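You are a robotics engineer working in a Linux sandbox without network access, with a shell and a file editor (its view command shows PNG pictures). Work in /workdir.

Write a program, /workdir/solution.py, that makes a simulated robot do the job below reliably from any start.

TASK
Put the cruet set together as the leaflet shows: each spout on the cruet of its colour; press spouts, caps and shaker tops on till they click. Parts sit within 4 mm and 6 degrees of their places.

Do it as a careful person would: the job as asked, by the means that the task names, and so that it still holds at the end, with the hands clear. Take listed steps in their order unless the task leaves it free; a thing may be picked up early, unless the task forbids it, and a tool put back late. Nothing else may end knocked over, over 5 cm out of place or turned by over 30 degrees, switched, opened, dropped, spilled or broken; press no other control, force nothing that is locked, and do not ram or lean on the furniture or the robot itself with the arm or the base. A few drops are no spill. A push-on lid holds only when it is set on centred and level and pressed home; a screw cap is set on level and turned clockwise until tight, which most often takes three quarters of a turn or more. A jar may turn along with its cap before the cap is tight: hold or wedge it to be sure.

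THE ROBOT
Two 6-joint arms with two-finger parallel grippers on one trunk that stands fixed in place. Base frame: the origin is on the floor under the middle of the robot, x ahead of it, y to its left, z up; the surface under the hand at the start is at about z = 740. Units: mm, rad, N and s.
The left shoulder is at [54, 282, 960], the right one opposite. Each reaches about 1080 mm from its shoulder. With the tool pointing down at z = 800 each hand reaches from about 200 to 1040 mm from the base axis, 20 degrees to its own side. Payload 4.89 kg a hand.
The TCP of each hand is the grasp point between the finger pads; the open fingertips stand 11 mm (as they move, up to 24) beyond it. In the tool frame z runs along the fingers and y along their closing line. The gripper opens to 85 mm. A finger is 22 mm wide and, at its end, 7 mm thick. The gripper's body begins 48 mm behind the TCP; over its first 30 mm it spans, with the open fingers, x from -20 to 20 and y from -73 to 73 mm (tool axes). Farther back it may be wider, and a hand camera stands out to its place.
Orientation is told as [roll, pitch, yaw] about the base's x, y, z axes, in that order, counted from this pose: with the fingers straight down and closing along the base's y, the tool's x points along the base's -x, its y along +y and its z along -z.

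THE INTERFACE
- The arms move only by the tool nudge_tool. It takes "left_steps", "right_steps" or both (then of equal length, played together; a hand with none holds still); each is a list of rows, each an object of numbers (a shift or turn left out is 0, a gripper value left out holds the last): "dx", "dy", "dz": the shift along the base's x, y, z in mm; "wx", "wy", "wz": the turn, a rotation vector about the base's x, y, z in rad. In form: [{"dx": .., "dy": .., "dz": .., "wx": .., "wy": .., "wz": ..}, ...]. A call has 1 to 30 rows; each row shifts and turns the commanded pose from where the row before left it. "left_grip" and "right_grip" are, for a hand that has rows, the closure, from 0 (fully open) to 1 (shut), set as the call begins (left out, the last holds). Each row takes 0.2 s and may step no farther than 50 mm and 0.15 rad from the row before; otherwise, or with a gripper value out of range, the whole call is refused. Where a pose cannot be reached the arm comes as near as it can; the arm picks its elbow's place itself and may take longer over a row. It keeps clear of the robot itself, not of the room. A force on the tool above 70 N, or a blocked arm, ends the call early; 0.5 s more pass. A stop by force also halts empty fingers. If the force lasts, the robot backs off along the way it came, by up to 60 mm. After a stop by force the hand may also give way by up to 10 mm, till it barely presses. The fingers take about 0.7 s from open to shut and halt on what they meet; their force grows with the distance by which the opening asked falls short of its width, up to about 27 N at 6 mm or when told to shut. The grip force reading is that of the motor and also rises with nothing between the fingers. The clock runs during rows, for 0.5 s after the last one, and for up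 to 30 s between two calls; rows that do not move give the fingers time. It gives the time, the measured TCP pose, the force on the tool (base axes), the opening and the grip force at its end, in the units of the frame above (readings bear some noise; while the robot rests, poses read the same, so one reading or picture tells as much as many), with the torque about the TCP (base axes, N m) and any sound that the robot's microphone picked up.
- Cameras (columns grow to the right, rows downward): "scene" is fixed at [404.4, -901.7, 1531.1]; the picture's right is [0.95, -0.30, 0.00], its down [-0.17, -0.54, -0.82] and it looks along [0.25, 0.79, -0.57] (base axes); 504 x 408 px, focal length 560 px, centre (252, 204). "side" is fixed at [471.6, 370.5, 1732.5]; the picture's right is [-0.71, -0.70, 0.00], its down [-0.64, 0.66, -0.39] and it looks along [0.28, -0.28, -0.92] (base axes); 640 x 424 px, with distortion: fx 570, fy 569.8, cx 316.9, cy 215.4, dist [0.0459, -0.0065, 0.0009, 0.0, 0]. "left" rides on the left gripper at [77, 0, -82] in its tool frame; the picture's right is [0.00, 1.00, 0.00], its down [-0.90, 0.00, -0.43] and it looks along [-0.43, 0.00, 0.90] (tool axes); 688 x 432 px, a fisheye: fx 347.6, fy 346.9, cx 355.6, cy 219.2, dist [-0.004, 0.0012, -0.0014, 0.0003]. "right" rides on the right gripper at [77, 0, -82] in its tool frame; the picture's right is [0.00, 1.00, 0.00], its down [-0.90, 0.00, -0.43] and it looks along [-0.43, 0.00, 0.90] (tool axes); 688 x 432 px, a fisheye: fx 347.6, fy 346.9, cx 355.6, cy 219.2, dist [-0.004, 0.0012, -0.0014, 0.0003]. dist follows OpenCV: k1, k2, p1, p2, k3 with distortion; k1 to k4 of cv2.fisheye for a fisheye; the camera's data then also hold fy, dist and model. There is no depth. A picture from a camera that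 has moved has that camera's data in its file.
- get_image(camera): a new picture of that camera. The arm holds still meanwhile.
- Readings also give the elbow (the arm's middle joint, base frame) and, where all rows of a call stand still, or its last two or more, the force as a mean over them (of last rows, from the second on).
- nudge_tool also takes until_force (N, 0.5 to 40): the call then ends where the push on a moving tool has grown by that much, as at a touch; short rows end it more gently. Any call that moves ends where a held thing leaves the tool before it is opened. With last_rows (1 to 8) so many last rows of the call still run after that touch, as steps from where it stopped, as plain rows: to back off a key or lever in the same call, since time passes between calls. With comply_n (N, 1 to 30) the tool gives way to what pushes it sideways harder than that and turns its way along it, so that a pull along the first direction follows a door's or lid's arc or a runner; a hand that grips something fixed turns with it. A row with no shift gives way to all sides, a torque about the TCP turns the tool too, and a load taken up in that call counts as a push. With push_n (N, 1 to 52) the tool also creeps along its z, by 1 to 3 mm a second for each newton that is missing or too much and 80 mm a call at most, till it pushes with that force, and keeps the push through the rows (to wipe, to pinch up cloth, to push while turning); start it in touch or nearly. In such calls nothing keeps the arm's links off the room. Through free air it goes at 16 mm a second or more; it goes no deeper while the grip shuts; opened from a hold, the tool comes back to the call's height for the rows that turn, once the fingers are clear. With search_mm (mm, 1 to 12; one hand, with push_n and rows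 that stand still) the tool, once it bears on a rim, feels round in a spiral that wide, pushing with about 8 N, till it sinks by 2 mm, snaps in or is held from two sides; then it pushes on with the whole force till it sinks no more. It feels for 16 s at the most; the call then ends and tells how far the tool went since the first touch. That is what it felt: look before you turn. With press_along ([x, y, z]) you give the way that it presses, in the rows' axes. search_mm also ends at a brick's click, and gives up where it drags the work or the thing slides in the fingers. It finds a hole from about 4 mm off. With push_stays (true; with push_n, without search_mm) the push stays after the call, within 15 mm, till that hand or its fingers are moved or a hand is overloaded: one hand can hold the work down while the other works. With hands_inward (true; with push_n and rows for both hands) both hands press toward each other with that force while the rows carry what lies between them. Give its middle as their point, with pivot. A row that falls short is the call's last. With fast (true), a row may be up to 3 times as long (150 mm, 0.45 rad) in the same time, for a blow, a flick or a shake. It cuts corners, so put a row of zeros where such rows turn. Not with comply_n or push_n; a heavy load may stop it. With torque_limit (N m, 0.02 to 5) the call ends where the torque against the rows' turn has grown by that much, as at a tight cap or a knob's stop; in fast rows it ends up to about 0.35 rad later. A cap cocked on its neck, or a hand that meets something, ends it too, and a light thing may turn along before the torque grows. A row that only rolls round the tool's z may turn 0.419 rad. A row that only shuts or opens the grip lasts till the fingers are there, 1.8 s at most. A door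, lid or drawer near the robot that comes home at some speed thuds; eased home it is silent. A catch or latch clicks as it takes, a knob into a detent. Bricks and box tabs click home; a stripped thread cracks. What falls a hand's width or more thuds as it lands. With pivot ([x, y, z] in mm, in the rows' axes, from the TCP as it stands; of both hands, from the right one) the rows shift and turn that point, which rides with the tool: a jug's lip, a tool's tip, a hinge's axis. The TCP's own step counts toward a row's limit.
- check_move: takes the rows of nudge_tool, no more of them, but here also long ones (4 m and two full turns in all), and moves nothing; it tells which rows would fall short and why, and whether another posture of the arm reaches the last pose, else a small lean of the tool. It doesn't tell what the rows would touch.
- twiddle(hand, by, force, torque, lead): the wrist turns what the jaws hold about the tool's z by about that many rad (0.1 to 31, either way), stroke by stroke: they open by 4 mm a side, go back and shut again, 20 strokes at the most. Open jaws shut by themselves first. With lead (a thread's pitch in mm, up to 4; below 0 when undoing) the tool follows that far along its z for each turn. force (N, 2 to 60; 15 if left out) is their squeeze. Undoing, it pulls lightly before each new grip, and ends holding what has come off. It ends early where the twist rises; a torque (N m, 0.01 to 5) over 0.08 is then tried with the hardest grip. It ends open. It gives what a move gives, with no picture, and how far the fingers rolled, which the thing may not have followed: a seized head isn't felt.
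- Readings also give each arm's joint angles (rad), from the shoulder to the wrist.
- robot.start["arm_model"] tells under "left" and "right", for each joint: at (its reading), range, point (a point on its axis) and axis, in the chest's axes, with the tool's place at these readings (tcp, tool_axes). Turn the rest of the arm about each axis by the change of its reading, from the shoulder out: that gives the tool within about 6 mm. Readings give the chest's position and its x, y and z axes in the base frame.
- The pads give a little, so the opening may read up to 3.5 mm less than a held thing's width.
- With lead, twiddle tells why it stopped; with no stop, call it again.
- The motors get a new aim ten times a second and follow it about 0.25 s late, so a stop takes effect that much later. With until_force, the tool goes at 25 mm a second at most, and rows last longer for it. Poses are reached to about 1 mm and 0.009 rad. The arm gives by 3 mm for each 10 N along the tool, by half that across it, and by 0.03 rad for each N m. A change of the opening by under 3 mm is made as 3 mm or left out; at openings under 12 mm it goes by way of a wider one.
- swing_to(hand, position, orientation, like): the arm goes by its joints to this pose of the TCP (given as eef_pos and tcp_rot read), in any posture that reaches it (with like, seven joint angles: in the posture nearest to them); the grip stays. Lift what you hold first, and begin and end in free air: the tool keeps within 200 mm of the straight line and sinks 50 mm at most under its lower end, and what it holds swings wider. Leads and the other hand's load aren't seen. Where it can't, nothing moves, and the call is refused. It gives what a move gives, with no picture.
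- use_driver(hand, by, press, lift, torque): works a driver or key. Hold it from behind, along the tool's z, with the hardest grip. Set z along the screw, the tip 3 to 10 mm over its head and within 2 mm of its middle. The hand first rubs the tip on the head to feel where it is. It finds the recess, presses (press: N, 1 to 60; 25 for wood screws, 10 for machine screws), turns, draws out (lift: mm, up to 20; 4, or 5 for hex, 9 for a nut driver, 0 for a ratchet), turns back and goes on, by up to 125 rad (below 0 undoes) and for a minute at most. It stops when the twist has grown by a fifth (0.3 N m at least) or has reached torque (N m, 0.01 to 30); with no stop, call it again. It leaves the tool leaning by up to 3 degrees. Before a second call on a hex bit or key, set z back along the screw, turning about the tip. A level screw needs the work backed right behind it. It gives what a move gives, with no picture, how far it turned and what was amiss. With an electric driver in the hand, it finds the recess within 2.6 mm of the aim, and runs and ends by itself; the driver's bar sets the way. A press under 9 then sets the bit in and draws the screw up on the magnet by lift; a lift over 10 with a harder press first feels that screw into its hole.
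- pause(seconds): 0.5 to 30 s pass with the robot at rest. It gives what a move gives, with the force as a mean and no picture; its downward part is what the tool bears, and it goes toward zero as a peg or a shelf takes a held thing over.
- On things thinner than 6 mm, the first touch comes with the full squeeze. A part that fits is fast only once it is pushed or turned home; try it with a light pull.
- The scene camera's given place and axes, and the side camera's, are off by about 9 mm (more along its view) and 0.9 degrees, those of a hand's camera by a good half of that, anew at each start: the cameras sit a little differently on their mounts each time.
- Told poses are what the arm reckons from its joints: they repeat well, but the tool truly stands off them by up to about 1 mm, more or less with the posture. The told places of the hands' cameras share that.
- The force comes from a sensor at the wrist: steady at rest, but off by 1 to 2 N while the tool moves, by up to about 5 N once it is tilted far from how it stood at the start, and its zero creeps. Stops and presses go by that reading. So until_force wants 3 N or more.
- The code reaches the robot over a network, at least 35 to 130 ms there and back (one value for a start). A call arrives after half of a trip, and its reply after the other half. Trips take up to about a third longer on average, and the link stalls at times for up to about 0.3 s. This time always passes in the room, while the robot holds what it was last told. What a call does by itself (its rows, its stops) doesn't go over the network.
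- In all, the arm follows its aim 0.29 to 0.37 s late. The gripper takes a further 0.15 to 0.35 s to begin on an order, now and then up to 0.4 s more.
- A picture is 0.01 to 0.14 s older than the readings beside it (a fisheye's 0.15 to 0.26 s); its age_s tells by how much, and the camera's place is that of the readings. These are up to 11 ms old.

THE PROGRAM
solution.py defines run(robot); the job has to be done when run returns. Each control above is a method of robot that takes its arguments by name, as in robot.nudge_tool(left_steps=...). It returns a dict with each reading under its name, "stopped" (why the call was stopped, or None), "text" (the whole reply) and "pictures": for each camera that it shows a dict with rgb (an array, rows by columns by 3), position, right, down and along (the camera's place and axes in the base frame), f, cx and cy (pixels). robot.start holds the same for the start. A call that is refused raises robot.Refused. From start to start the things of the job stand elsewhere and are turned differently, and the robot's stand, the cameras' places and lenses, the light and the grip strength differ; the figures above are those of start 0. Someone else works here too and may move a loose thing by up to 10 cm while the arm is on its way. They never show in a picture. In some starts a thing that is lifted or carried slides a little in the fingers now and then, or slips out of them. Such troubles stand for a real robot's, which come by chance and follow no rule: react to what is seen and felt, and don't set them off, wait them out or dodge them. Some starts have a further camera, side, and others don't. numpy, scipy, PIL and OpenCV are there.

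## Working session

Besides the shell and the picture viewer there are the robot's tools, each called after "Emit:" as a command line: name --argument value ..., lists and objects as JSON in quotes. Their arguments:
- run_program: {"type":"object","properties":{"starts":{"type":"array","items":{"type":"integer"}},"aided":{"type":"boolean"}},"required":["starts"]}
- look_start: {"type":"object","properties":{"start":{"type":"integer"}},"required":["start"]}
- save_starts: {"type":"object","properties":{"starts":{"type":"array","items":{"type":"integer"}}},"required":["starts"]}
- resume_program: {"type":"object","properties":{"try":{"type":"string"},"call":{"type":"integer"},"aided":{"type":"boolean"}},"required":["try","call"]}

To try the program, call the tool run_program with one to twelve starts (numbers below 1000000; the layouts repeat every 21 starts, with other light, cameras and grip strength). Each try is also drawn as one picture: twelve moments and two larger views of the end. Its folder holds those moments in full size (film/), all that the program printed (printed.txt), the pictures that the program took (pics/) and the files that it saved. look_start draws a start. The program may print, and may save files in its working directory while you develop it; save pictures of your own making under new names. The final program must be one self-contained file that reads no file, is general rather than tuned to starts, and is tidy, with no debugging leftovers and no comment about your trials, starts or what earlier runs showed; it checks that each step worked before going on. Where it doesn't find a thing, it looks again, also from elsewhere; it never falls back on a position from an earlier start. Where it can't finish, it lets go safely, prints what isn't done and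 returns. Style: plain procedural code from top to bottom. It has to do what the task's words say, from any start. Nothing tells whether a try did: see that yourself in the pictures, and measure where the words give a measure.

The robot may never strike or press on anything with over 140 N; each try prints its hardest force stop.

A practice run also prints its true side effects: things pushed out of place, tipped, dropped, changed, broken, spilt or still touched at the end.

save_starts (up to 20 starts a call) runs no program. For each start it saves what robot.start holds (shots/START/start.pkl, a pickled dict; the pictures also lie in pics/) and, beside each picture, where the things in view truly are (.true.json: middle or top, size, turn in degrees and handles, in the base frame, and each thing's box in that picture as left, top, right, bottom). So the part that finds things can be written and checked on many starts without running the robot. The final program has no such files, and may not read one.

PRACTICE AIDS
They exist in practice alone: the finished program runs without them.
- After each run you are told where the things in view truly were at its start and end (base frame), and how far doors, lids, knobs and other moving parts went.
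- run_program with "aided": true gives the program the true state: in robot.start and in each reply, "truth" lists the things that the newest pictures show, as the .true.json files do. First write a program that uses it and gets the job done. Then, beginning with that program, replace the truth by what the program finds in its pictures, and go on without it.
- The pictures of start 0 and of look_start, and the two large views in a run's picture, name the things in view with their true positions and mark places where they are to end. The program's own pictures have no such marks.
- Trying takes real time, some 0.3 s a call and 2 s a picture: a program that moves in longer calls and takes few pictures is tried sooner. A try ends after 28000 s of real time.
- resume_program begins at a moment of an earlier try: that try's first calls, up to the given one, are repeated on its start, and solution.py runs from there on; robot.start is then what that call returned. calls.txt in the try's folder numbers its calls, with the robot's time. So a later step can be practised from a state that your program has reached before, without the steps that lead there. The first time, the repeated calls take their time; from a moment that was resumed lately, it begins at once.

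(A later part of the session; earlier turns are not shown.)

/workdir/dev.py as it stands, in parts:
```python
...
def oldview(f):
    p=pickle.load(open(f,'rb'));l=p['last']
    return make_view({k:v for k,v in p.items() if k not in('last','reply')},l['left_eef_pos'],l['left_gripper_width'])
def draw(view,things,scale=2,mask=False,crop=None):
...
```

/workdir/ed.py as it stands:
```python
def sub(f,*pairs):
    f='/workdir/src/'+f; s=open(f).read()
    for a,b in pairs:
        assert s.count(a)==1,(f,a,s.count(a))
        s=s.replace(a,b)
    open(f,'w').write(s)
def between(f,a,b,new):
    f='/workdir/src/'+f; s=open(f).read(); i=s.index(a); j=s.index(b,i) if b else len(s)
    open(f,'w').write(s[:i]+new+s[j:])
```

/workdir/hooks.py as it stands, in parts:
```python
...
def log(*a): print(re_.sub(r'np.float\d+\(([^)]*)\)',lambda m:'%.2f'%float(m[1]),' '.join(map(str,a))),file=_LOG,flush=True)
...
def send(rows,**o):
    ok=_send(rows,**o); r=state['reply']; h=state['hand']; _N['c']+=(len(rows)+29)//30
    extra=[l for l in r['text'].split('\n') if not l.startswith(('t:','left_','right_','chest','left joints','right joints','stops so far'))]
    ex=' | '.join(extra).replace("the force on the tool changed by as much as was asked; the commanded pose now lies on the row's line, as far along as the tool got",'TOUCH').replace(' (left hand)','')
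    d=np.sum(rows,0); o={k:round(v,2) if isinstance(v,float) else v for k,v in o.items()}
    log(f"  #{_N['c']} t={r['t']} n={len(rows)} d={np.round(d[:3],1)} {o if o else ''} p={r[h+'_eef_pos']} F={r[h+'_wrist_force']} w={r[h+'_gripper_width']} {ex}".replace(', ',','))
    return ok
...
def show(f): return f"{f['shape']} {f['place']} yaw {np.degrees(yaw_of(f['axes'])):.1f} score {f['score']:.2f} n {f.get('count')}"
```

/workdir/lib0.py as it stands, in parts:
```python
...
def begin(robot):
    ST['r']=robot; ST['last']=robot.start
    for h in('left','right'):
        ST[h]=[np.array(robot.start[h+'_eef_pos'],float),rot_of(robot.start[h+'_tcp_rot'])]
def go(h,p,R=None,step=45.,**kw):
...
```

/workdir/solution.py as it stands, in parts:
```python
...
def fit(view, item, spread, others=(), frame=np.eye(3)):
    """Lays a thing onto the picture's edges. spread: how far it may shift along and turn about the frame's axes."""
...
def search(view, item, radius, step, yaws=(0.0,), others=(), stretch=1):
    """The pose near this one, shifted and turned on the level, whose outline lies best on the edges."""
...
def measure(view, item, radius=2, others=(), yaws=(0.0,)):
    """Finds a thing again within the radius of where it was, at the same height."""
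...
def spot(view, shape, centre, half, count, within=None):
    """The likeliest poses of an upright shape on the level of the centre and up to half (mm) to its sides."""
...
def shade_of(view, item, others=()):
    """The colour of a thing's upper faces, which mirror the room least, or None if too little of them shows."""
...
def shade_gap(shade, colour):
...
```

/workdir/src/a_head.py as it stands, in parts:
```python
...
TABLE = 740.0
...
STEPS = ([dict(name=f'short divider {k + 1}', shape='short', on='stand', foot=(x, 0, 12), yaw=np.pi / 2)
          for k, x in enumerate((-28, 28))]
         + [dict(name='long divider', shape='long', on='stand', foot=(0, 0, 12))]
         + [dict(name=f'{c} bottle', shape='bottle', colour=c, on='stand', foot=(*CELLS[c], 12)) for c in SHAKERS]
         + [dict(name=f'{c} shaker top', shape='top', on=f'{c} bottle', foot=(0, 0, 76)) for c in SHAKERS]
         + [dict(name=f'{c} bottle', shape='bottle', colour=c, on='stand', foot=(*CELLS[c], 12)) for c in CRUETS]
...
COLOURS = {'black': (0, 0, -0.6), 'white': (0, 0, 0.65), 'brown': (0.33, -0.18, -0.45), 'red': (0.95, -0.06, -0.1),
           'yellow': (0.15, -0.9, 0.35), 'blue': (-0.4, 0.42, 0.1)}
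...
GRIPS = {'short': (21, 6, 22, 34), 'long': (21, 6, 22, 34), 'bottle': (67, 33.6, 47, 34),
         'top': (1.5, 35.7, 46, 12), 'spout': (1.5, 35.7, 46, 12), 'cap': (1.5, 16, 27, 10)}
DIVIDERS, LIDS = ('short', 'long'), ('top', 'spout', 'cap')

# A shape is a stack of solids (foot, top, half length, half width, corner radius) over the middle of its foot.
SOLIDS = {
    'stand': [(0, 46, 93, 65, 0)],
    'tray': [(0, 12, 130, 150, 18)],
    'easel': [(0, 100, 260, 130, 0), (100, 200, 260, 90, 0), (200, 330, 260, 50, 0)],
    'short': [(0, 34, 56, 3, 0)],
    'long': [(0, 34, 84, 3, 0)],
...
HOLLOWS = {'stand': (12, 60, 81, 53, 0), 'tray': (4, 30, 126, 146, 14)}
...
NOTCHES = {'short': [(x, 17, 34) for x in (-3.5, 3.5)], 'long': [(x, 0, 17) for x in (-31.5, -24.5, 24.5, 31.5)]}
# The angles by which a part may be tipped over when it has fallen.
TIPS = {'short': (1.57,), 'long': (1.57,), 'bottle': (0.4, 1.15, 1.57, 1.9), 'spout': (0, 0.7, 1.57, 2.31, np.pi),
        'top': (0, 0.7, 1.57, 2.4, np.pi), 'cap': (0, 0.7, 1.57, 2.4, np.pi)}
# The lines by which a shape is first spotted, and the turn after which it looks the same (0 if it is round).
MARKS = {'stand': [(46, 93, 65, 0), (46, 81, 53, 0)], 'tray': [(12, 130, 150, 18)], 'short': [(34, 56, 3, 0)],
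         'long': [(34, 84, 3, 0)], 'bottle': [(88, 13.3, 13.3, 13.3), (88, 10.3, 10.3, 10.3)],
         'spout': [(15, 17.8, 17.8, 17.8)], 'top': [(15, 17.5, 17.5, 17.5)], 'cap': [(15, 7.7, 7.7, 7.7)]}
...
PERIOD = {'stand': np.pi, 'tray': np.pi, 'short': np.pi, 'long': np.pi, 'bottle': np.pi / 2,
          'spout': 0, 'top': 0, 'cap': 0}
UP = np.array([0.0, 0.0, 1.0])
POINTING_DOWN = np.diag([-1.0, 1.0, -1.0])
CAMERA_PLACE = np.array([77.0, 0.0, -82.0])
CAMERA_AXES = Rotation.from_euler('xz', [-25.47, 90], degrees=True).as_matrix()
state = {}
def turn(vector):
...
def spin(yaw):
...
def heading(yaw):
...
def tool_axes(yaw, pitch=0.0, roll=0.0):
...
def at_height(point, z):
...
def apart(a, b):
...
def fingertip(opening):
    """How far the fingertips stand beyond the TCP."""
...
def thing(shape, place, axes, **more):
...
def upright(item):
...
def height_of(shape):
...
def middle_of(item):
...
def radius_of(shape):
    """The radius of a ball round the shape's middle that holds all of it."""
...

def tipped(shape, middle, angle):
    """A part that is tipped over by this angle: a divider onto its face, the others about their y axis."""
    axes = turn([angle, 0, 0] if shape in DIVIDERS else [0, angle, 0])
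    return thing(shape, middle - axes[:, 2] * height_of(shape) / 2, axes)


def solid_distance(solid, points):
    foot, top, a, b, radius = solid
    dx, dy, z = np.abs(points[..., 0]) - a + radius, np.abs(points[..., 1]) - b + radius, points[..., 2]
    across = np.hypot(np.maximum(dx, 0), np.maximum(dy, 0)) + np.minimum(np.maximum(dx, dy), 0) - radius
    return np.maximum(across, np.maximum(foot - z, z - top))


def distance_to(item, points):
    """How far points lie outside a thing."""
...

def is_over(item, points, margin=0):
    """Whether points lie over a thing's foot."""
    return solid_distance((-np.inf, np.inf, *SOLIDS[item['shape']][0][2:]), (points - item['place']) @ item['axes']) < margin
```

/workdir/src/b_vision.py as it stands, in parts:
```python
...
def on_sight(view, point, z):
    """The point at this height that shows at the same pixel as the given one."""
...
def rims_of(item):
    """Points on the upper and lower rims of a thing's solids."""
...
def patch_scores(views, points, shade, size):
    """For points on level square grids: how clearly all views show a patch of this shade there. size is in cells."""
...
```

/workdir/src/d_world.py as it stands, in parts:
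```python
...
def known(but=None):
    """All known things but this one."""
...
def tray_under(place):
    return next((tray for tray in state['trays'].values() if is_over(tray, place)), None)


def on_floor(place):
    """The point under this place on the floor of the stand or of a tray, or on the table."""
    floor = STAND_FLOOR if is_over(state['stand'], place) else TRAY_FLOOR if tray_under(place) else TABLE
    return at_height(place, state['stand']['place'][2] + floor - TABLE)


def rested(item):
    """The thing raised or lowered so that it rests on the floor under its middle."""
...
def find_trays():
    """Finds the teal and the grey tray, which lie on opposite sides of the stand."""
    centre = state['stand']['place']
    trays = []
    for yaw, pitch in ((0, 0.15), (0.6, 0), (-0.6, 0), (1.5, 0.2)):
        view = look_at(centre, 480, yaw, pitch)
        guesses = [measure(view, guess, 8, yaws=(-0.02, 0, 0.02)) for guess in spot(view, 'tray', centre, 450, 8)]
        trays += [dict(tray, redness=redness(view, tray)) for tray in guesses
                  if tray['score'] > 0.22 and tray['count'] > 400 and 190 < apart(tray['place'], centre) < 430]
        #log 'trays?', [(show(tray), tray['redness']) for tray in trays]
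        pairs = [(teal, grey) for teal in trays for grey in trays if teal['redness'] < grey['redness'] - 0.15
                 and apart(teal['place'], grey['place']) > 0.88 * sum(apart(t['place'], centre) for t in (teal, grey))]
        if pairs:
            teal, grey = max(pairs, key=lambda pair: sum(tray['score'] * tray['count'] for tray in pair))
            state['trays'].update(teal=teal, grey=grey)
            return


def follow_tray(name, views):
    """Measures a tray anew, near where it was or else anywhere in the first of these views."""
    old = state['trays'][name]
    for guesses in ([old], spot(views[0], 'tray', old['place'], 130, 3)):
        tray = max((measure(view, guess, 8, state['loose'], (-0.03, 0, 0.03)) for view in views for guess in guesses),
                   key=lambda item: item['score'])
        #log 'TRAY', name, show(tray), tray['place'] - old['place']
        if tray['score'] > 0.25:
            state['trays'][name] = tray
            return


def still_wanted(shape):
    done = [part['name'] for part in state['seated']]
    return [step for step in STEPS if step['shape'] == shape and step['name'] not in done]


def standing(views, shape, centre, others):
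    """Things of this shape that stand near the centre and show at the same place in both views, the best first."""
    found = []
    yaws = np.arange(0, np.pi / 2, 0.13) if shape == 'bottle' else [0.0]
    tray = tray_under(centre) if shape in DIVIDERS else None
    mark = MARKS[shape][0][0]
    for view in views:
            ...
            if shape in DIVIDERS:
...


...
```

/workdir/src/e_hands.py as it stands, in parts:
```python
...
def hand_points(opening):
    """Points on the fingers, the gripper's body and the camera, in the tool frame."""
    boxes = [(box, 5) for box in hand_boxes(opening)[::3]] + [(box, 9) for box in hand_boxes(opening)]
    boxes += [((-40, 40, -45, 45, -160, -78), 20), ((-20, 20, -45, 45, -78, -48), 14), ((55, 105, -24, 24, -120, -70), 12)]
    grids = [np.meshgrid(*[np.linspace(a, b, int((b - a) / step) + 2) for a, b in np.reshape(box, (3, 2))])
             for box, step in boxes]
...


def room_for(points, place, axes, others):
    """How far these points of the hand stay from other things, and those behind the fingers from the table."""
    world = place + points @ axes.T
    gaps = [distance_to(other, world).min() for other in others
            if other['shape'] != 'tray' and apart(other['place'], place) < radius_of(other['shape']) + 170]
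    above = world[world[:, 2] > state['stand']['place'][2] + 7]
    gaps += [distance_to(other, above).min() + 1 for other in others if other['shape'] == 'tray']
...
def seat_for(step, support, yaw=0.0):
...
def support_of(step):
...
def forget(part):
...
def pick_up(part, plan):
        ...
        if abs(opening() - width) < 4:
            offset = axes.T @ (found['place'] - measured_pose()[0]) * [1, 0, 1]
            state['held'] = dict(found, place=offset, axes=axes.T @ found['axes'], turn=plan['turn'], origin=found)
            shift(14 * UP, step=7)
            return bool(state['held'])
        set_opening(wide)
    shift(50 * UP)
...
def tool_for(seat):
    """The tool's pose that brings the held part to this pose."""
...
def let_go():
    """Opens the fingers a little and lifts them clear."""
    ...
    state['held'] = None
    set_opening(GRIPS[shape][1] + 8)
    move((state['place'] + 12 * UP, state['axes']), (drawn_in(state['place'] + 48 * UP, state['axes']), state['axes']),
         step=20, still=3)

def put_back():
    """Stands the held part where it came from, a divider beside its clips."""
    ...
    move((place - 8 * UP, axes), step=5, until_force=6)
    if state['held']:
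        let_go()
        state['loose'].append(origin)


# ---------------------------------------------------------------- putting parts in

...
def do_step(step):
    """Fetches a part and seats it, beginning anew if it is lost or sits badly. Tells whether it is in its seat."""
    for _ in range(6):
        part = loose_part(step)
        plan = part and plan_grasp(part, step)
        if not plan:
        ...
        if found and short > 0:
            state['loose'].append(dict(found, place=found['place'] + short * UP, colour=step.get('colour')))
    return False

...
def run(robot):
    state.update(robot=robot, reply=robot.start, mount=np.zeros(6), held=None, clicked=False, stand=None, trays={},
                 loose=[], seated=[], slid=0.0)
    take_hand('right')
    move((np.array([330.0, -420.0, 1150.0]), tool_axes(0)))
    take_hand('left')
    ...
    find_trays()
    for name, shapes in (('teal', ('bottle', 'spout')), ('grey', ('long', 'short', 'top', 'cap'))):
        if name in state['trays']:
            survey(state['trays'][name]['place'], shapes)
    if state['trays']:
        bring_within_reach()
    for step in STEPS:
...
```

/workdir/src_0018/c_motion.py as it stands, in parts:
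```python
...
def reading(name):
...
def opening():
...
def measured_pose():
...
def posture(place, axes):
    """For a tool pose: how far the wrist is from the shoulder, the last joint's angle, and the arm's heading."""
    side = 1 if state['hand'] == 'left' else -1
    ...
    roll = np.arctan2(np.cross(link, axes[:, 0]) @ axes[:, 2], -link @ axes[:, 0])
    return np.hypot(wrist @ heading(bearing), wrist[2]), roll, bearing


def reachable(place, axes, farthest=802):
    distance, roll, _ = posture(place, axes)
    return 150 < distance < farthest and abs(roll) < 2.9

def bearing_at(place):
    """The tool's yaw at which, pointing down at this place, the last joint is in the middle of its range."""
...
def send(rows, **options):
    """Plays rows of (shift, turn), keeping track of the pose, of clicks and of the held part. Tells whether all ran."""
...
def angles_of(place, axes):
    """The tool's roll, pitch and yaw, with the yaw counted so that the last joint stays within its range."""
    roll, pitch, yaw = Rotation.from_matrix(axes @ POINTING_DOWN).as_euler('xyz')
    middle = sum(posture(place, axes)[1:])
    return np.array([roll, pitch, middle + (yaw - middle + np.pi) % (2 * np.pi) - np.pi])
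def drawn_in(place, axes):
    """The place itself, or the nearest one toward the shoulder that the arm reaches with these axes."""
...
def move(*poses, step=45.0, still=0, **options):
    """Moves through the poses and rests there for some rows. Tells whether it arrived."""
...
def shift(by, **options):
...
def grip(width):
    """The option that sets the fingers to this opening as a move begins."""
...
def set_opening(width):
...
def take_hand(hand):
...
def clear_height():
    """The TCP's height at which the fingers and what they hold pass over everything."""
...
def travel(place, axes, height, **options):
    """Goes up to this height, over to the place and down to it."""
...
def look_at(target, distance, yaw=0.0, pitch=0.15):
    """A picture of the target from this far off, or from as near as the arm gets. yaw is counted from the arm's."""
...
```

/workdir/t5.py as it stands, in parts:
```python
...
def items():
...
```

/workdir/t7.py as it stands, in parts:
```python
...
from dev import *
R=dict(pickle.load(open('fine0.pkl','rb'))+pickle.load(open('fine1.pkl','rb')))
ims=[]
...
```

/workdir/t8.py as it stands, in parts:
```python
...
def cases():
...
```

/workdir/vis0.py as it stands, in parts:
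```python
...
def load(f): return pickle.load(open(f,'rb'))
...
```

View /workdir/v/a.png

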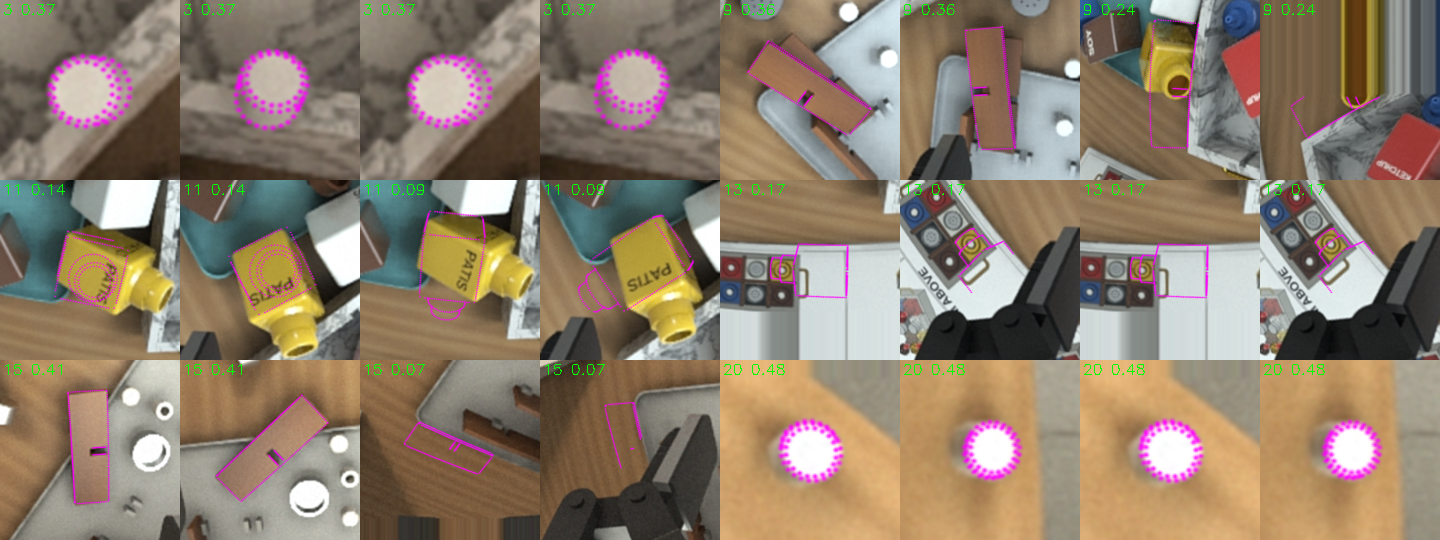

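```bash
cd /workdir && python3 - <<'E'
from ed import *
between('a_head.py',"# The angles by which a part may be tipped","# The lines by which",'''# The angles by which a fallen part may be tipped over, and turned about its own axis.
TIPS = {'short': [(1.57, 0)], 'long': [(1.57, 0)],
        'bottle': [(0.4, 0), (1.1, 0), (1.1, 0.78), (1.57, 0), (1.57, 0.78), (1.9, 0)],
        **{lid: [(angle, 0) for angle in (0, 0.7, 1.57, 2.31, np.pi)] for lid in LIDS}}
''')
between('a_head.py',"def tipped(","def solid_distance",'''def tipped(shape, middle, angle, twist=0.0):
    """A part that is tipped over by this angle: a divider onto its face, the others about the base's y axis."""
    axes = turn([angle, 0, 0] if shape in DIVIDERS else [0, angle, 0]) @ spin(twist)
    return thing(shape, middle - axes[:, 2] * height_of(shape) / 2, axes)


''')
between('a_head.py',"def is_over(","",'''def beside(item, points):
    """How far points lie outside an upright thing, seen from above."""
    return solid_distance((-np.inf, np.inf, *SOLIDS[item['shape']][0][2:]), (points - item['place']) @ item['axes'])
''')
sub('a_head.py',("""CAMERA_PLACE =""","""PARKING = np.array([330.0, -420.0, 1150.0])
HANDOVER = np.array([450.0, 0.0, 1120.0])
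CAMERA_PLACE ="""))
sub('c_motion.py',
('''how far the wrist is from the shoulder, the last joint's angle, and the arm's heading."""''','''the wrist's distance from the shoulder, the last joint's angle, the arm's heading, the wrist's z."""'''),
("wrist[2]), roll, bearing\n","wrist[2]), roll, bearing, wrist[2] + state['shoulder'][2]\n"),
("""    distance, roll, _ = posture(place, axes)
    return 150 < distance < farthest and abs(roll) < 2.9""","""    distance, roll, _, height = posture(place, axes)
    return 150 < distance < farthest and abs(roll) < 2.9 and height > TABLE + 145"""),
("sum(posture(place, axes)[1:])","sum(posture(place, axes)[1:3])"),
("measured_pose()\n\n\n\ndef play_of","measured_pose()\n\n\ndef play_of"))
sub('d_world.py',("if is_over(tray, place))","if beside(tray, place) < 0)"),("STAND_FLOOR if is_over(state['stand'], place) else","STAND_FLOOR if beside(state['stand'], place) < 0 else"),
("""            state['trays'].update(teal=teal, grey=grey)
            return
""","""            state['trays'].update(teal=teal, grey=grey)
            return


def lay_out_table():
    \"\"\"Notes the middle of the work, with x pointing away from the robot, and the room of the leaflet behind it.\"\"\"
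    middle, yaw = state['stand']['place'], bearing_at(state['stand']['place'])
    if state['trays']:
        teal, grey = state['trays']['teal']['place'], state['trays']['grey']['place']
        back = np.cross(teal - grey, UP)
        back *= np.sign(back @ heading(yaw))
        middle, yaw = (teal + grey) / 2, np.arctan2(back[1], back[0])
    state['table'] = dict(place=middle, axes=spin(yaw))
    state['easel'] = thing('easel', middle + 315 * heading(yaw), spin(yaw + np.pi / 2))


def on_table(back, left):
    return state['table']['place'] + state['table']['axes'] @ [back, left, 0]
"""))
between('d_world.py','def standing','','''def standing(views, shape, centre):
    """Things of this shape that stand near the centre, lids perhaps upside down, and show alike in both views."""
    others, found = known(), []
    yaws = np.arange(0, np.pi / 2, 0.13) if shape == 'bottle' else [0.0]
    tray = tray_under(centre) if shape in DIVIDERS else None
    mark = MARKS[shape][0][0]
    for view in views:
        for guess in spot(view, shape, on_floor(centre), 200, len(still_wanted(shape)) + 5, tray):
            place = on_floor(on_sight(view, guess['place'] + mark * UP, on_floor(guess['place'])[2] + mark))
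            guess = measure(view, dict(guess, place=place), 3, others, yaws)
            if shape in DIVIDERS:
                guess = measure(view, search(view, guess, 1, 1, others=others, stretch=45), 1, others)
            shade = shade_of(views, guess, others)
            if shade is None or crowded(guess, others) or (shape in GREY_LIDS and np.hypot(*shade[:2]) > 0.3):
                continue
            for pose in [guess] + [tipped(shape, middle_of(guess), np.pi)] * (shape in GREY_LIDS):
                fits = [fit([each], pose, [0.7, 0.7, 0, 0, 0, 0.01 * bool(PERIOD[shape])], others) for each in views]
                scores = [each['score'] for each in fits if each['count']] or [0]
                found.append(dict(pose, score=min(scores) - 0.12 * (len(scores) < 2), shade=shade))
    return found


def patches(views, shape, shade, centre):
    """Places near the centre, low down or on the stand, that show a patch of this shade and hold no known thing."""
    size = {'cap': 6, 'top': 9, 'spout': 9, 'bottle': 17}.get(shape, 13)
    grid = np.arange(-200, 201, 2.5)
    ys, zs, xs = np.meshgrid(grid, np.arange(size, 125, 10), grid)
    points = at_height(centre, TABLE) + np.stack([xs, ys, zs], axis=-1)
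    scores = patch_scores(views, points, shade, size / 2.5)
    scores[(zs > size + 25) & (beside(state['stand'], points) > 10)] = -1
    for other in known():
        near = np.linalg.norm(points - middle_of(other), axis=-1) < radius_of(other['shape'])
        scores[near] -= distance_to(other, points[near]) < 0
    places = []
    for _ in range(4 if shape == 'bottle' else 12):
        places.append(points[np.unravel_index(scores.argmax(), scores.shape)])
        scores[np.linalg.norm((points - places[-1]) * [1, 1, 0.5], axis=-1) < 2.5 * size] = -1
    return places


def fallen(views, shape, shade, centre):
    """Things of this shape and shade that lie near the centre in any way."""
    others, found = known(), []
    step = np.clip(radius_of(shape) / 9, 1.5, 4)
    yaws = np.arange(0, 2 * np.pi, 1.6 * step / radius_of(shape))
    for place in patches(views, shape, shade, centre):
        guesses = []
        for tip in TIPS[shape]:
            low = middle_of(rested(tipped(shape, place, *tip)))[2]
            for z in [low] + [place[2]] * bool(place[2] > low + 15 and beside(state['stand'], place) < 10):
                for view in views:
                    guess = dict(tipped(shape, on_sight(view, place, z), *tip), level=shape in LIDS and z == low)
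                    guesses.append(search(view, guess, 0.4 * radius_of(shape) + 5, step,
                                          yaws if np.sin(tip[0]) > 0.1 else [0], others))
        for guess in sorted(guesses, key=lambda item: -item['score'])[:5]:
            sway = 0.02 if guess['level'] else 0.15
            for reaches in ((9, 6), (6, 4), (4, 2.5, 1.5)):
                if shape in DIVIDERS:
                    guess = search(views[0], guess, 1, 1, (0, np.pi), others, stretch=40)
                guess = fit(views, guess, [5, 5, 5, sway, sway, 0.15], others, reaches=reaches)
            seen = shade_of(views, guess, others)
            free = all(distance_to(other, rims_of(guess)).min() > -4 for other in others + [state['easel']])
            #log '  fallen?', show(guess), 'tilt %.0f' % np.degrees(np.arccos(guess['axes'][2, 2])), seen, free
            if free and seen is not None and shade_gap(seen, shade) < 0.25 + 0.25 * np.hypot(*shade[:2]):
                found.append(dict(guess, shade=shade))
    return [part for part in found if not crowded(part, [other for other in others if other['shape'] == shape])]


def crowded(part, others):
    """Whether another thing takes up the room of this one."""
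    room = SOLIDS[part['shape']][0][3] - 2
    return any(distance_to(other, middle_of(part)) < room for other in others if other['shape'] != 'tray')


def survey(centre, shapes, missing=None):
    """Looks at a place from two sides and notes the loose parts of these shapes there, a missing one in any pose."""
    yaw = -0.5 * (state['searches'] % 4) if missing else 0.0
    state['searches'] += bool(missing)
    views = [look_at(centre, 310, yaw, 0.05), look_at(centre, 310, yaw + 0.9, 0.3)]
    for name, tray in state['trays'].items():
        if apart(tray['place'], centre) < 150:
            follow_tray(name, views)
    for shape in [shape for shape in shapes if still_wanted(shape)]:
        old = [part for part in state['loose'] if part['shape'] == shape]
        state['loose'] = [part for part in state['loose'] if part['shape'] != shape]
        found, parts = standing(views, shape, centre), []
        if missing in state['shades'] and missing[0] == shape:
            found += fallen(views, shape, state['shades'][missing], centre)
        for part in sorted(found, key=lambda item: -item['score']):
            if part['score'] > 0.17 and not crowded(part, parts):
                parts.append(part)
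        parts += [part for part in old if apart(part['place'], centre) > 170
                  and all(apart(part['place'], other['place']) > 15 for other in parts)]
        colours = [step.get('colour') for step in still_wanted(shape)]
        costs = np.array([[(shade_gap(part['shade'], COLOURS[colour]) ** 2 if colour else 0) - 0.3 * part['score']
                           for colour in colours] for part in parts]).reshape(-1, len(colours))
        for k, c in zip(*linear_sum_assignment(np.minimum(costs, 0.4))):
            if costs[k, c] < 0.4:
                state['loose'].append(dict(parts[k], colour=colours[c]))
                state['shades'].setdefault((shape, colours[c]), parts[k]['shade'])
                #log 'LOOSE', colours[c], show(parts[k]), 'tilt %.0f' % np.degrees(np.arccos(parts[k]['axes'][2, 2])), parts[k]['shade']


def kind_of(part):
    return part['shape'], part.get('colour')


def loose_part(step):
    """A loose part for this step, a stray one first. If one of its kind is missing, looks round for that."""
    home = 'teal' if step['shape'] in TRAYS['teal'] else 'grey'
    places = [state.pop('last seen')] * 2 if 'last seen' in state else []
    places += [state['trays'][home]['place']] if state['trays'] else []
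    places += [on_table(-40, left) for left in (0, 200, -200, 400, -400)]
    wanted = [each for each in still_wanted(step['shape']) if kind_of(each) == kind_of(step)]
    for place in places:
        if sum(kind_of(part) == kind_of(step) for part in state['loose']) < len(wanted):
            survey(place, TRAYS[home], kind_of(step))
    return min((part for part in state['loose'] if kind_of(part) == kind_of(step)), default=None,
               key=lambda part: (upright(part), bool(tray_under(part['place'])), apart(part['place'], state['shoulder'])))
''')
sub('a_head.py',("""DIVIDERS, LIDS = ('short', 'long'), ('top', 'spout', 'cap')
""","""DIVIDERS, LIDS, GREY_LIDS = ('short', 'long'), ('top', 'spout', 'cap'), ('top', 'cap')
TRAYS = {'teal': ('bottle', 'spout'), 'grey': ('long', 'short', 'top', 'cap')}
"""))
sub('e_hands.py',
("""    boxes += [((-40, 40, -45, 45, -160, -78), 20), ((-20, 20, -45, 45, -78, -48), 14), ((55, 105, -24, 24, -120, -70), 12)]
""","""    boxes += [((-20, 20, -45, 45, -78, -48), 14), ((-40, 40, -45, 45, -160, -78), 20),
              ((55, 105, -24, 24, -120, -70), 12), ((-45, 45, -45, 45, -290, -160), 30)]
"""),
('''Points on the fingers, the gripper's body and the camera, in the tool frame.''','''Points on the fingers, the gripper's body, the camera and the wrist, in the tool frame.'''),
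("""    gaps = [distance_to(other, world).min() for other in others
            if other['shape'] != 'tray' and apart(other['place'], place) < radius_of(other['shape']) + 170]
""","""    extent = np.linalg.norm((world - place)[:, :2], axis=1).max() + 30
    gaps = [distance_to(other, world).min() for other in others
            if other['shape'] != 'tray' and apart(other['place'], place) < radius_of(other['shape']) + extent]
"""),
("""turn=plan['turn'], origin=found)""","""turn=plan['turn'])"""),
("""    set_opening(GRIPS[shape][1] + 8)
    move((state['place'] + 12""","""    set_opening(max(GRIPS[shape][1], opening()) + 8)
    move((state['place'] + 12"""),
("""            if state['held']:
                put_back()
""","""            if state['held']:
                set_down(plan['pitch'])
"""),
("""    for _ in range(6):
        part = loose_part(step)
""","""    for _ in range(9):
        part = loose_part(step)
        if part and not upright(part):
            stand_up(part)
            continue
"""),
("""colour=step.get('colour')))
    return False""","""colour=step.get('colour'),
                                       shade=part['shade']))
    return False"""),
("loose=[], seated=[], slid=0.0)","loose=[], seated=[], shades={}, searches=0, slid=0.0)"),
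("move((np.array([330.0, -420.0, 1150.0]), tool_axes(0)))","move((PARKING, tool_axes(0)))"),
("""    for name, shapes in (('teal', ('bottle', 'spout')), ('grey', ('long', 'short', 'top', 'cap'))):
        if name in state['trays']:
            survey(state['trays'][name]['place'], shapes)
    if state['trays']:
""","""    lay_out_table()
    if state['trays']:
        for name, shapes in TRAYS.items():
            survey(state['trays'][name]['place'], shapes)
"""))
between('e_hands.py','def put_back','# ---------------------------------------------------------------- putting parts in','''# ---------------------------------------------------------------- standing fallen parts up

def room_at(part, others):
    """How much more room a part has round it than it needs to stand level and to be taken again."""
    rims = rims_of(part)
    gaps = [np.abs(beside(tray, rims)).min() - 8 for name, tray in state['trays'].items() if name == 'teal']
    gaps += [beside(tray, rims).min() - 8 for name, tray in state['trays'].items() if name == 'grey']
    gaps += [distance_to(other, rims).min() - 22 for other in others if other['shape'] not in HOLLOWS]
    return min(gaps + [beside(state['stand'], rims).min() - 30])


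def set_down(pitch):
    """Puts the held part on a free spot of the table or of the teal tray, with the tool at this pitch."""
    held, others = state['held'], known() + [state['easel']]
    options = []
    for yaw in np.arange(0, 2 * np.pi, np.pi / 6):
        axes = tool_axes(yaw, pitch)
        low = (rims_of(held) @ axes.T)[:, 2].min()
        for spot_ in [on_floor(on_table(x, y)) for x in range(-120, 121, 30) for y in range(-390, 391, 30)]:
            place = at_height(spot_ - axes @ middle_of(held), spot_[2] - low)
            if reachable(place, axes, 760) and reachable(at_height(place, 950), axes):
                cost = (abs(apart(place, state['shoulder']) - 600) / 200 + 0.3 * abs(posture(place, axes)[1])
                        + (held['shape'] in LIDS and not tray_under(spot_)))
                options.append((cost, place, axes))
    points, best = hand_points(opening() + 10), (-np.inf, state['place'], state['axes'])
    for _, place, axes in sorted(options, key=lambda option: option[0]):
        room = room_at(dict(held, place=place + axes @ held['place'], axes=axes @ held['axes']), others)
        if room > best[0]:
            best = max(best, (min(room, room_for(points, place, axes, others) - 6), place, axes), key=lambda b: b[0])
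        if best[0] > 0:
            break
    _, place, axes = best
    #log 'SETDOWN', round(best[0], 1), place, angles_of(place, axes), posture(place, axes)
    travel(place + 25 * UP, axes, clear_height() + 40)
    if state['held']:
        move((place - 12 * UP, axes), step=5, until_force=6)
        state['last seen'] = on_floor(place + axes @ middle_of(held))
    if state['held']:
        let_go()


def plan_rescue(part):
    """Chooses a hold on a fallen part, and the pitch at which it will stand, or else lie in a better place."""
    shape = part['shape']
    _, top, _, half, _ = SOLIDS[shape][0]
    width = top if shape in DIVIDERS else 2 * half
    holds = [(tool_axes(0, 0, side * np.pi / 2) @ spin(flip) @ turn([0, pitch, 0]), 0.0, 0.0)
             for side in (1, -1) for flip in (0, np.pi) for pitch in (0, 0.3, -0.3)] if shape in DIVIDERS else []
    for angle in np.arange(-3.15, 3.1, 0.15) if not holds else []:
        pitch = np.clip(angle, -0.6, 1.1)
        stands = abs(angle - pitch) < (0.45 if shape in LIDS else 0.15)
        pitch = pitch if stands else angle - np.sign(angle) * np.pi / 2
        if -0.61 < pitch < 1.11:
            holds += [(tool_axes(twist, angle), pitch, 0.5 * pitch ** 2 + (2 * abs(angle - pitch) if stands else 4))
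                      for twist in np.arange(0, 2 * np.pi - 0.01, PERIOD[shape] or np.pi / 12)]
    middle = part['place'] + (17 if shape in DIVIDERS else 0.6 * top) * part['axes'][:, 2]
    floor = on_floor(middle)[2]
    others, best = known(part) + [state['easel']], (np.inf, None)
    for hold, pitch, cost in holds:
        axes = part['axes'] @ hold
        tips = middle + (10 if shape == 'bottle' else 6) * axes[:, 2]
        tips -= axes[:, 2] * max(0, floor + 0.5 + 11.5 * abs(axes[2, 0]) - tips[2]) / max(0.3, -axes[2, 2])
        place = tips - fingertip(width) * axes[:, 2]
        cost += 2 * np.arccos(-axes[2, 2]) ** 2 + 10 * axes[2, 1] ** 2
        if axes[2, 2] < -0.35 and cost < best[0] and reachable(place, axes) and reachable(place + 50 * UP, axes):
            for wide in (width + 20, width + 10):
                total = cost + max(0, 3 - room_for(hand_points(wide), place, axes, others)) ** 2 / 4 + 5 / (wide - width)
                if total < best[0]:
                    best = total, dict(place=place, axes=axes, pitch=pitch, width=width, wide=wide, cost=total)
    return best[1]


def change_to_faces():
    """The right hand holds the divider by its end while the left one changes its hold from the edges to the faces."""
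    held, first, second = state['held'], tool_axes(0, 0, np.pi / 4), tool_axes(np.pi / 2, -np.pi / 4)
    inward, top = second[:, 2], -second[:, 0]
    flat = max((first @ turn([0, -np.pi / 2, 0]) @ spin(yaw) for yaw in (0, np.pi)),
               key=lambda axes: -top @ axes @ held['axes'][2])
    travel(*tool_for(thing(held['shape'], HANDOVER - 17 * flat[:, 2], flat)), HANDOVER[2], still=1)
    if not state['held']:
        return
    state['held'] = None
    end = HANDOVER - (SOLIDS[held['shape']][0][2] - 22 + fingertip(6)) * inward
    axes = tool_axes(*np.sign(state['axes'][1, 0]) * np.array([-np.pi / 2, -np.pi / 4]))
    take_hand('right')
    move((end - 55 * inward, first), **grip(45))
    move((end, first), step=12, until_force=10)
    set_opening(0)
    if opening() > 3:
        take_hand('left')
        set_opening(55)
        move((HANDOVER + 85 * top, axes))
        take_hand('right')
        send([np.r_[0, 0, 0, Rotation.from_matrix(second @ first.T).as_rotvec() / 12]] * 12)
        take_hand('left')
        move((HANDOVER + (4 + fingertip(6)) * top, axes), step=12, until_force=10, **grip(35))
        set_opening(0)
        held = dict(held, place=np.array([0, 0, 21 + fingertip(6)]), axes=POINTING_DOWN)
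        take_hand('right')
    set_opening(30)
    shift(-60 * inward)
    move((PARKING, tool_axes(0)))
    take_hand('left')
    state['held'] = held if opening() > 3 else None


def stand_up(part):
    """Takes a fallen part and sets it down on a free spot: upright, or turned as far as one hold allows."""
    plan = plan_rescue(part)
    forget(part)
    #log 'RESCUE', plan and (plan['place'], angles_of(plan['place'], plan['axes']), {k: round(v, 2) for k, v in plan.items() if np.ndim(v) == 0})
    if not plan:
        return
    place, axes = plan['place'], plan['axes']
    if travel(at_height(place, rims_of(part)[:, 2].max() + 45), axes, clear_height() + 40, **grip(plan['wide'])):
        move((place, axes), step=8, until_force=7)
        set_opening(0)
        if abs(opening() - plan['width']) < 5:
            offset = axes.T @ (part['place'] - measured_pose()[0])
            offset[1] -= (axes.T @ (middle_of(part) - measured_pose()[0]))[1]
            state['held'] = dict(part, place=offset, axes=axes.T @ part['axes'])
        else:
            set_opening(plan['wide'])
    shift(30 * UP, step=10)
    if state['held'] and part['shape'] in DIVIDERS:
        change_to_faces()
    if state['held']:
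        set_down(plan['pitch'])


''')
E
cat > exp7.py <<'E'

# practice harness: opens the fingers on the way to the seat at the first try of some steps
_pick=pick_up; _DROPPED=set(); _rng=None
def _truth(shape,p):
    keys={'short':'short','long':'long','cap':'spout cap','spout':'cruet spout','top':'shaker top'}
    return [(t['name'][:12],t['centre'],t['tilt']) for t in state['reply'].get('truth',[]) if (keys[shape] in t['name'] if shape in keys else t['name'].endswith(('cruet','shaker'))) and (t['tilt']>3 or apart(t['centre'],p)<60)]
def pick_up(part,plan):
    global _rng
    if _rng is None: _rng=np.random.default_rng(int(abs(state['stand']['place'][0])*10))
    ok=_pick(part,plan); step=STEPS[len(state['seated'])] if 'cur' not in state else state['cur']
    if ok and step['name'] not in _DROPPED and step['name'] in DROPS:
        _DROPPED.add(step['name'])
        h=clear_height(); f=_rng.uniform(0.15,0.95); seat=seat_for(step,support_of(step))
        goal=state['place']+f*(seat['place']-state['place'])
        travel(drawn_in(at_height(goal,h),state['axes']),state['axes'],h)
        held=state['held']; state['held']=None; p=reading('eef_pos')
        shift(at_height(seat['place']-p,0)*0.15,**grip(GRIPS[step['shape']][1]+6)); send([np.zeros(6)]*3)
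        state['last seen']=at_height(reading('eef_pos'),TABLE); log('DROP',round(f,2),p)
        return False
    return ok
_survey=survey
def survey(centre,shapes,missing=None):
    _survey(centre,shapes,missing)
    if missing: log('SURVEYED',centre,_truth(missing[0],centre))
_do=do_step
def do_step(step):
    state['cur']=step
    if step['on']!='stand' and step['on'] not in [p['name'] for p in state['seated']]: return True
    if not _do(step): log('FAILED',step['name'])
    return True
DROPS=['short divider 2','long divider','white bottle','black shaker top','yellow bottle','brown spout','red spout','blue spout cap','red spout cap']
E
grep -n "def do_step" -A12 src/e_hands.py; python3 - <<'E'
import re
s=open('/workdir/hooks.py').read()
s=s.replace("""    log(f"  #{_N['c']} t=""","""    log(f"  #{_N['c']} {'R ' if h=='right' else ''}t=""")
open('/workdir/hooks.py','w').write(s)
E
python3 build.py hooks.py exp7.py && python3 -m pyflakes solution.py 2>&1 | head
```

```text
531:def do_step(step):
532-    """Fetches a part and seats it, beginning anew if it is lost or sits badly. Tells whether it is in its seat."""
533-    for _ in range(9):
534-        part = loose_part(step)
535-        if part and not upright(part):
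536-            stand_up(part)
537-            continue
538-        plan = part and plan_grasp(part, step)
539-        if not plan:
540-            return False
541-        #log 'PLAN', plan
542-        seat = pick_up(part, plan) and put_in(step)
543-        if not seat:
python3.13: No module named pyflakes
```

```bash
cd /workdir && python3 - <<'E'
from ed import *
sub('e_hands.py',("(10 if shape == 'bottle' else 6) * axes[:, 2]","(6 if shape in LIDS else 10) * axes[:, 2]"))
E
cat > t10.py <<'E'
from t8 import cases
from dev import *
import time,sys
S=pickle.load(open('/workdir/shots/0/start.pkl','rb'))
class Fake:
    start=S
    def __init__(s): s.p={'left':np.array([600.,200,1000]),'right':PARKING.copy()}; s.r={h:tool_axes(0) for h in s.p}; s.w={h:85 for h in s.p}; s.closes=[]
    def rep(s):
        d=dict(text='',stopped=None)
        for h in s.p: d.update({h+'_eef_pos':s.p[h],h+'_tcp_rot':Rotation.from_matrix(s.r[h]@POINTING_DOWN).as_euler('xyz'),h+'_gripper_width':s.w[h]})
        return d
    def nudge_tool(s,**k):
        h='left' if 'left_steps' in k else 'right'
        for r in k[h+'_steps']:
            s.p[h]=s.p[h]+[r['dx'],r['dy'],r['dz']]; s.r[h]=turn([r['wx'],r['wy'],r['wz']])@s.r[h]
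        if h+'_grip' in k:
            s.w[h]=85.2*(1-k[h+'_grip'])
            if s.w[h]<1: s.w[h]=s.closes.pop(0)
        if len(sys.argv)>1: print('   ',h,s.p[h],angles_of(s.p[h],s.r[h]),np.array(posture(s.p[h],s.r[h])),s.w[h])
        return s.rep()
R=dict(pickle.load(open('fine0.pkl','rb'))+pickle.load(open('fine1.pkl','rb')))
for i,(s,t,views,shape,shade,centre,others) in enumerate(cases()):
    if i not in R or not R[i] or (len(sys.argv)>1 and str(i) not in sys.argv): continue
    f=R[i][0]
    if i==20: f=tipped('cap',np.array(t['centre']),np.pi)
    if i==7: f=tipped('cap',np.array(t['centre']),np.pi/2)
    if upright(f): continue
    r=Fake(); r.closes=[34,6,6] if shape in DIVIDERS else [2*SOLIDS[shape][0][3]]
    state.update(robot=r,reply=r.rep(),held=None,clicked=False,loose=[o for o in others if o['shape'] not in HOLLOWS]+[f]); take_hand('left'); lay_out_table()
    print(i,t['name'],t['tilt']); t0=time.time(); stand_up(f); print('  %.1fs'%(time.time()-t0))
E
python3 t10.py | cut -c1-220; python3 t10.py 15 | cut -c1-200
```

```text
7 white spout cap 180
RESCUE (array([489.73, 618.84, 766.07]), array([ 0.28, -0.36,  3.04]), {'pitch': np.float64(1.1), 'width': 16.2, 'wide': 36.2, 'cost': np.float64(2.14)})
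SETDOWN -3.6 [572.91 153.37 762.18] [ 0.    1.1  -0.52] (np.float64(736.0109432760631), np.float64(-0.09254274914549845), np.float64(-0.321779687157139), np.float64(960.6911175792168))
  1.9s
9 short divider 90
RESCUE (array([895.75,  48.39, 769.72]), array([ 0.01, -0.33,  0.69]), {'pitch': 0.0, 'width': 34, 'wide': 44, 'cost': np.float64(1.0)})
SETDOWN 8.6 [590.98 -12.86 784.86] [ 0.    0.   -0.52] (np.float64(575.6487710606898), np.float64(-0.03645167752573617), np.float64(-0.48714709807256323), np.float64(1026.8579996174403))
  0.4s
13 square salt shaker 90
RESCUE None
  0.0s
15 short divider 97
RESCUE (array([885.4 , 147.98, 769.54]), array([ 0.05, -0.25, -0.14]), {'pitch': 0.0, 'width': 34, 'wide': 54, 'cost': np.float64(1.22)})
SETDOWN 1.9 [556.34 -89.02 789.03] [ 0.    0.   -0.52] (np.float64(602.346341664701), np.float64(0.0848780890027387), np.float64(-0.6084768646010381), np.float64(1031.027043875422))
  0.4s
17 yellow patis cruet 101
RESCUE (array([ 594.08, -128.19,  783.98]), array([-0.11, -0.61,  1.37]), {'pitch': np.float64(1.1), 'width': 46, 'wide': 66, 'cost': np.float64(1.9)})
SETDOWN 6.2 [ 480.92 -167.76  785.21] [-0.    1.1   0.52] (np.float64(693.0125063459742), np.float64(0.6341779164162358), np.float64(-0.4945961765967782), np.float64(966.7675669591157))
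  0.3s
19 brown cruet spout 133
RESCUE (array([674.81,   3.25, 784.51]), array([0.13, 0.23, 1.17]), {'pitch': np.float64(-0.53), 'width': 36, 'wide': 46, 'cost': np.float64(4.93)})
SETDOWN 1.5 [500.55 -81.09 776.38] [ 0.   -0.53 -0.52] (np.float64(450.4274111947533), np.float64(0.13158568333124943), np.float64(-0.6757376741506309), np.float64(935.223827989151))
  0.5s
20 white spout cap 180
RESCUE (array([866.52, 233.15, 770.81]), array([ 0.  , -0.59, -1.83]), {'pitch': np.float64(0.98), 'width': 16.2, 'wide': 36.2, 'cost': np.float64(5.43)})
SETDOWN -0.9 [736.51 138.55 761.33] [-0.    0.98  1.05] (np.float64(694.169919712716), np.float64(0.7294109574270015), np.float64(0.034214090976214556), np.float64(958.1741300243261))
  0.7s
15 short divider 97
RESCUE (array([885.4 , 147.98, 769.54]), array([ 0.05, -0.25, -0.14]), {'pitch': 0.0, 'width': 34, 'wide': 54, 'cost': np.float64(1.22)})
    left [885.4  147.98 796.46] [ 0.05 -0.25 -0.14] [ 705.25    0.04   -0.18 1005.43] 53.99999999999999
    left [885.4  147.98 769.54] [ 0.05 -0.25 -0.14] [704.03   0.04  -0.18 978.51] 53.99999999999999
    left [885.4  147.98 769.54] [ 0.05 -0.25 -0.14] [704.03   0.04  -0.18 978.51] 34
    left [885.4  147.98 799.54] [ 0.05 -0.25 -0.14] [ 705.46    0.04   -0.18 1008.51] 34
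    left [ 450.     22.3  1131.76] [ 0.   -1.09 -1.57] [ 407.52   -1.31   -0.12 1221.83] 34
    right [ 450.    -80.19 1200.19] [0.79 0.   0.  ] [ 504.2    -0.12    0.09 1362.61] 45.0
    right [ 450.   -41.3 1161.3] [0.79 0.   0.  ] [ 479.38   -0.25    0.18 1314.7 ] 45.0
    right [ 450.   -41.3 1161.3] [0.79 0.   0.  ] [ 479.38   -0.25    0.18 1314.7 ] 6
    left [ 450.     22.3  1131.76] [ 0.   -1.09 -1.57] [ 407.52   -1.31   -0.12 1221.83] 55.0
    left [ 450.    60.1 1180.1] [-0.   -0.79 -1.57] [ 490.49   -1.38   -0.14 1337.75] 55.0
    right [ 450.   -41.3 1161.3] [-0.   -0.79  1.57] [ 479.38    1.32    0.18 1314.7 ] 6
    left [ 450.     20.08 1140.08] [-0.   -0.79 -1.57] [ 469.     -1.25   -0.23 1289.  ] 35.00000000000001
    left [ 450.     20.08 1140.08] [-0.   -0.79 -1.57] [ 469.     -1.25   -0.23 1289.  ] 6
    right [ 450.   -41.3 1161.3] [-0.   -0.79  1.57] [ 479.38    1.32    0.18 1314.7 ] 30.0
    right [ 450.    -83.72 1203.72] [ 0.   -0.79  1.57] [ 506.8     1.46    0.08 1367.01] 30.0
    right [ 330. -420. 1150.] [ 0.  0. -0.] [ 452.39    0.52   -0.52 1392.  ] 30.0
SETDOWN 1.9 [556.34 -89.02 789.03] [ 0.    0.   -0.52] (np.float64(602.346341664701), np.float64(0.0848780890027387), np.float64(-0.6084768646010381), np.float64(1031.027043875422))
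    left [556.34 -89.02 814.03] [ 0.    0.   -0.52] [ 605.8     0.08   -0.61 1056.03] 6
    left [556.34 -89.02 777.03] [ 0.    0.   -0.52] [ 601.05    0.08   -0.61 1019.03] 6
    left [556.34 -89.02 777.03] [ 0.    0.   -0.52] [ 601.05    0.08   -0.61 1019.03] 13.999999999999995
    left [556.34 -89.02 825.03] [ 0.    0.   -0.52] [ 607.64    0.08   -0.61 1067.03] 13.999999999999995
  0.4ssol:1176: RuntimeWarning: invalid value encountered in arccos
```

```bash
cd /workdir && python3 - <<'E'
from ed import *
sub('e_hands.py',("cost += 2 * np.arccos(-axes[2, 2]) ** 2 + 10 * axes[2, 1] ** 2","cost += 4 * (1 + axes[2, 2]) + 30 * axes[2, 1] ** 2"),
("floor + 0.5 + 11.5 * abs(axes[2, 0]) - tips[2]","floor + 0.5 + np.abs(axes[2, :2]) @ [11.5, width / 2 + 8] - tips[2]"),
("room_for(points, place, axes, others) - 6)","room_for(points, place, axes, others) - 3)"))
E
python3 t10.py | cut -c1-150 | head -6; python3 build.py hooks.py exp7.py && tail -3 solution.py
```

```text
7 white spout cap 180
RESCUE (array([483.76, 614.  , 766.37]), array([ 0.  , -0.07,  3.14]), {'pitch': np.float64(1.1), 'width': 16.2, 'wide': 26.2, 'cost': np.float64(2.45
SETDOWN 0.3 [603.33 160.23 763.07] [0.  1.1 0. ] (np.float64(745.0263788295389), np.float64(0.07397388794928958), np.float64(-0.16195039357076063), np
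  0.5s
9 short divider 90
RESCUE (array([895.7 ,  48.34, 769.91]), array([ 0.01, -0.33,  0.69]), {'pitch': 0.0, 'width': 34, 'wide': 44, 'cost': np.float64(0.9)})
    if not _do(step): log('FAILED',step['name'])
    return True
DROPS=['short divider 2','long divider','white bottle','black shaker top','yellow bottle','brown spout','red spout','blue spout cap','red spout cap']
```

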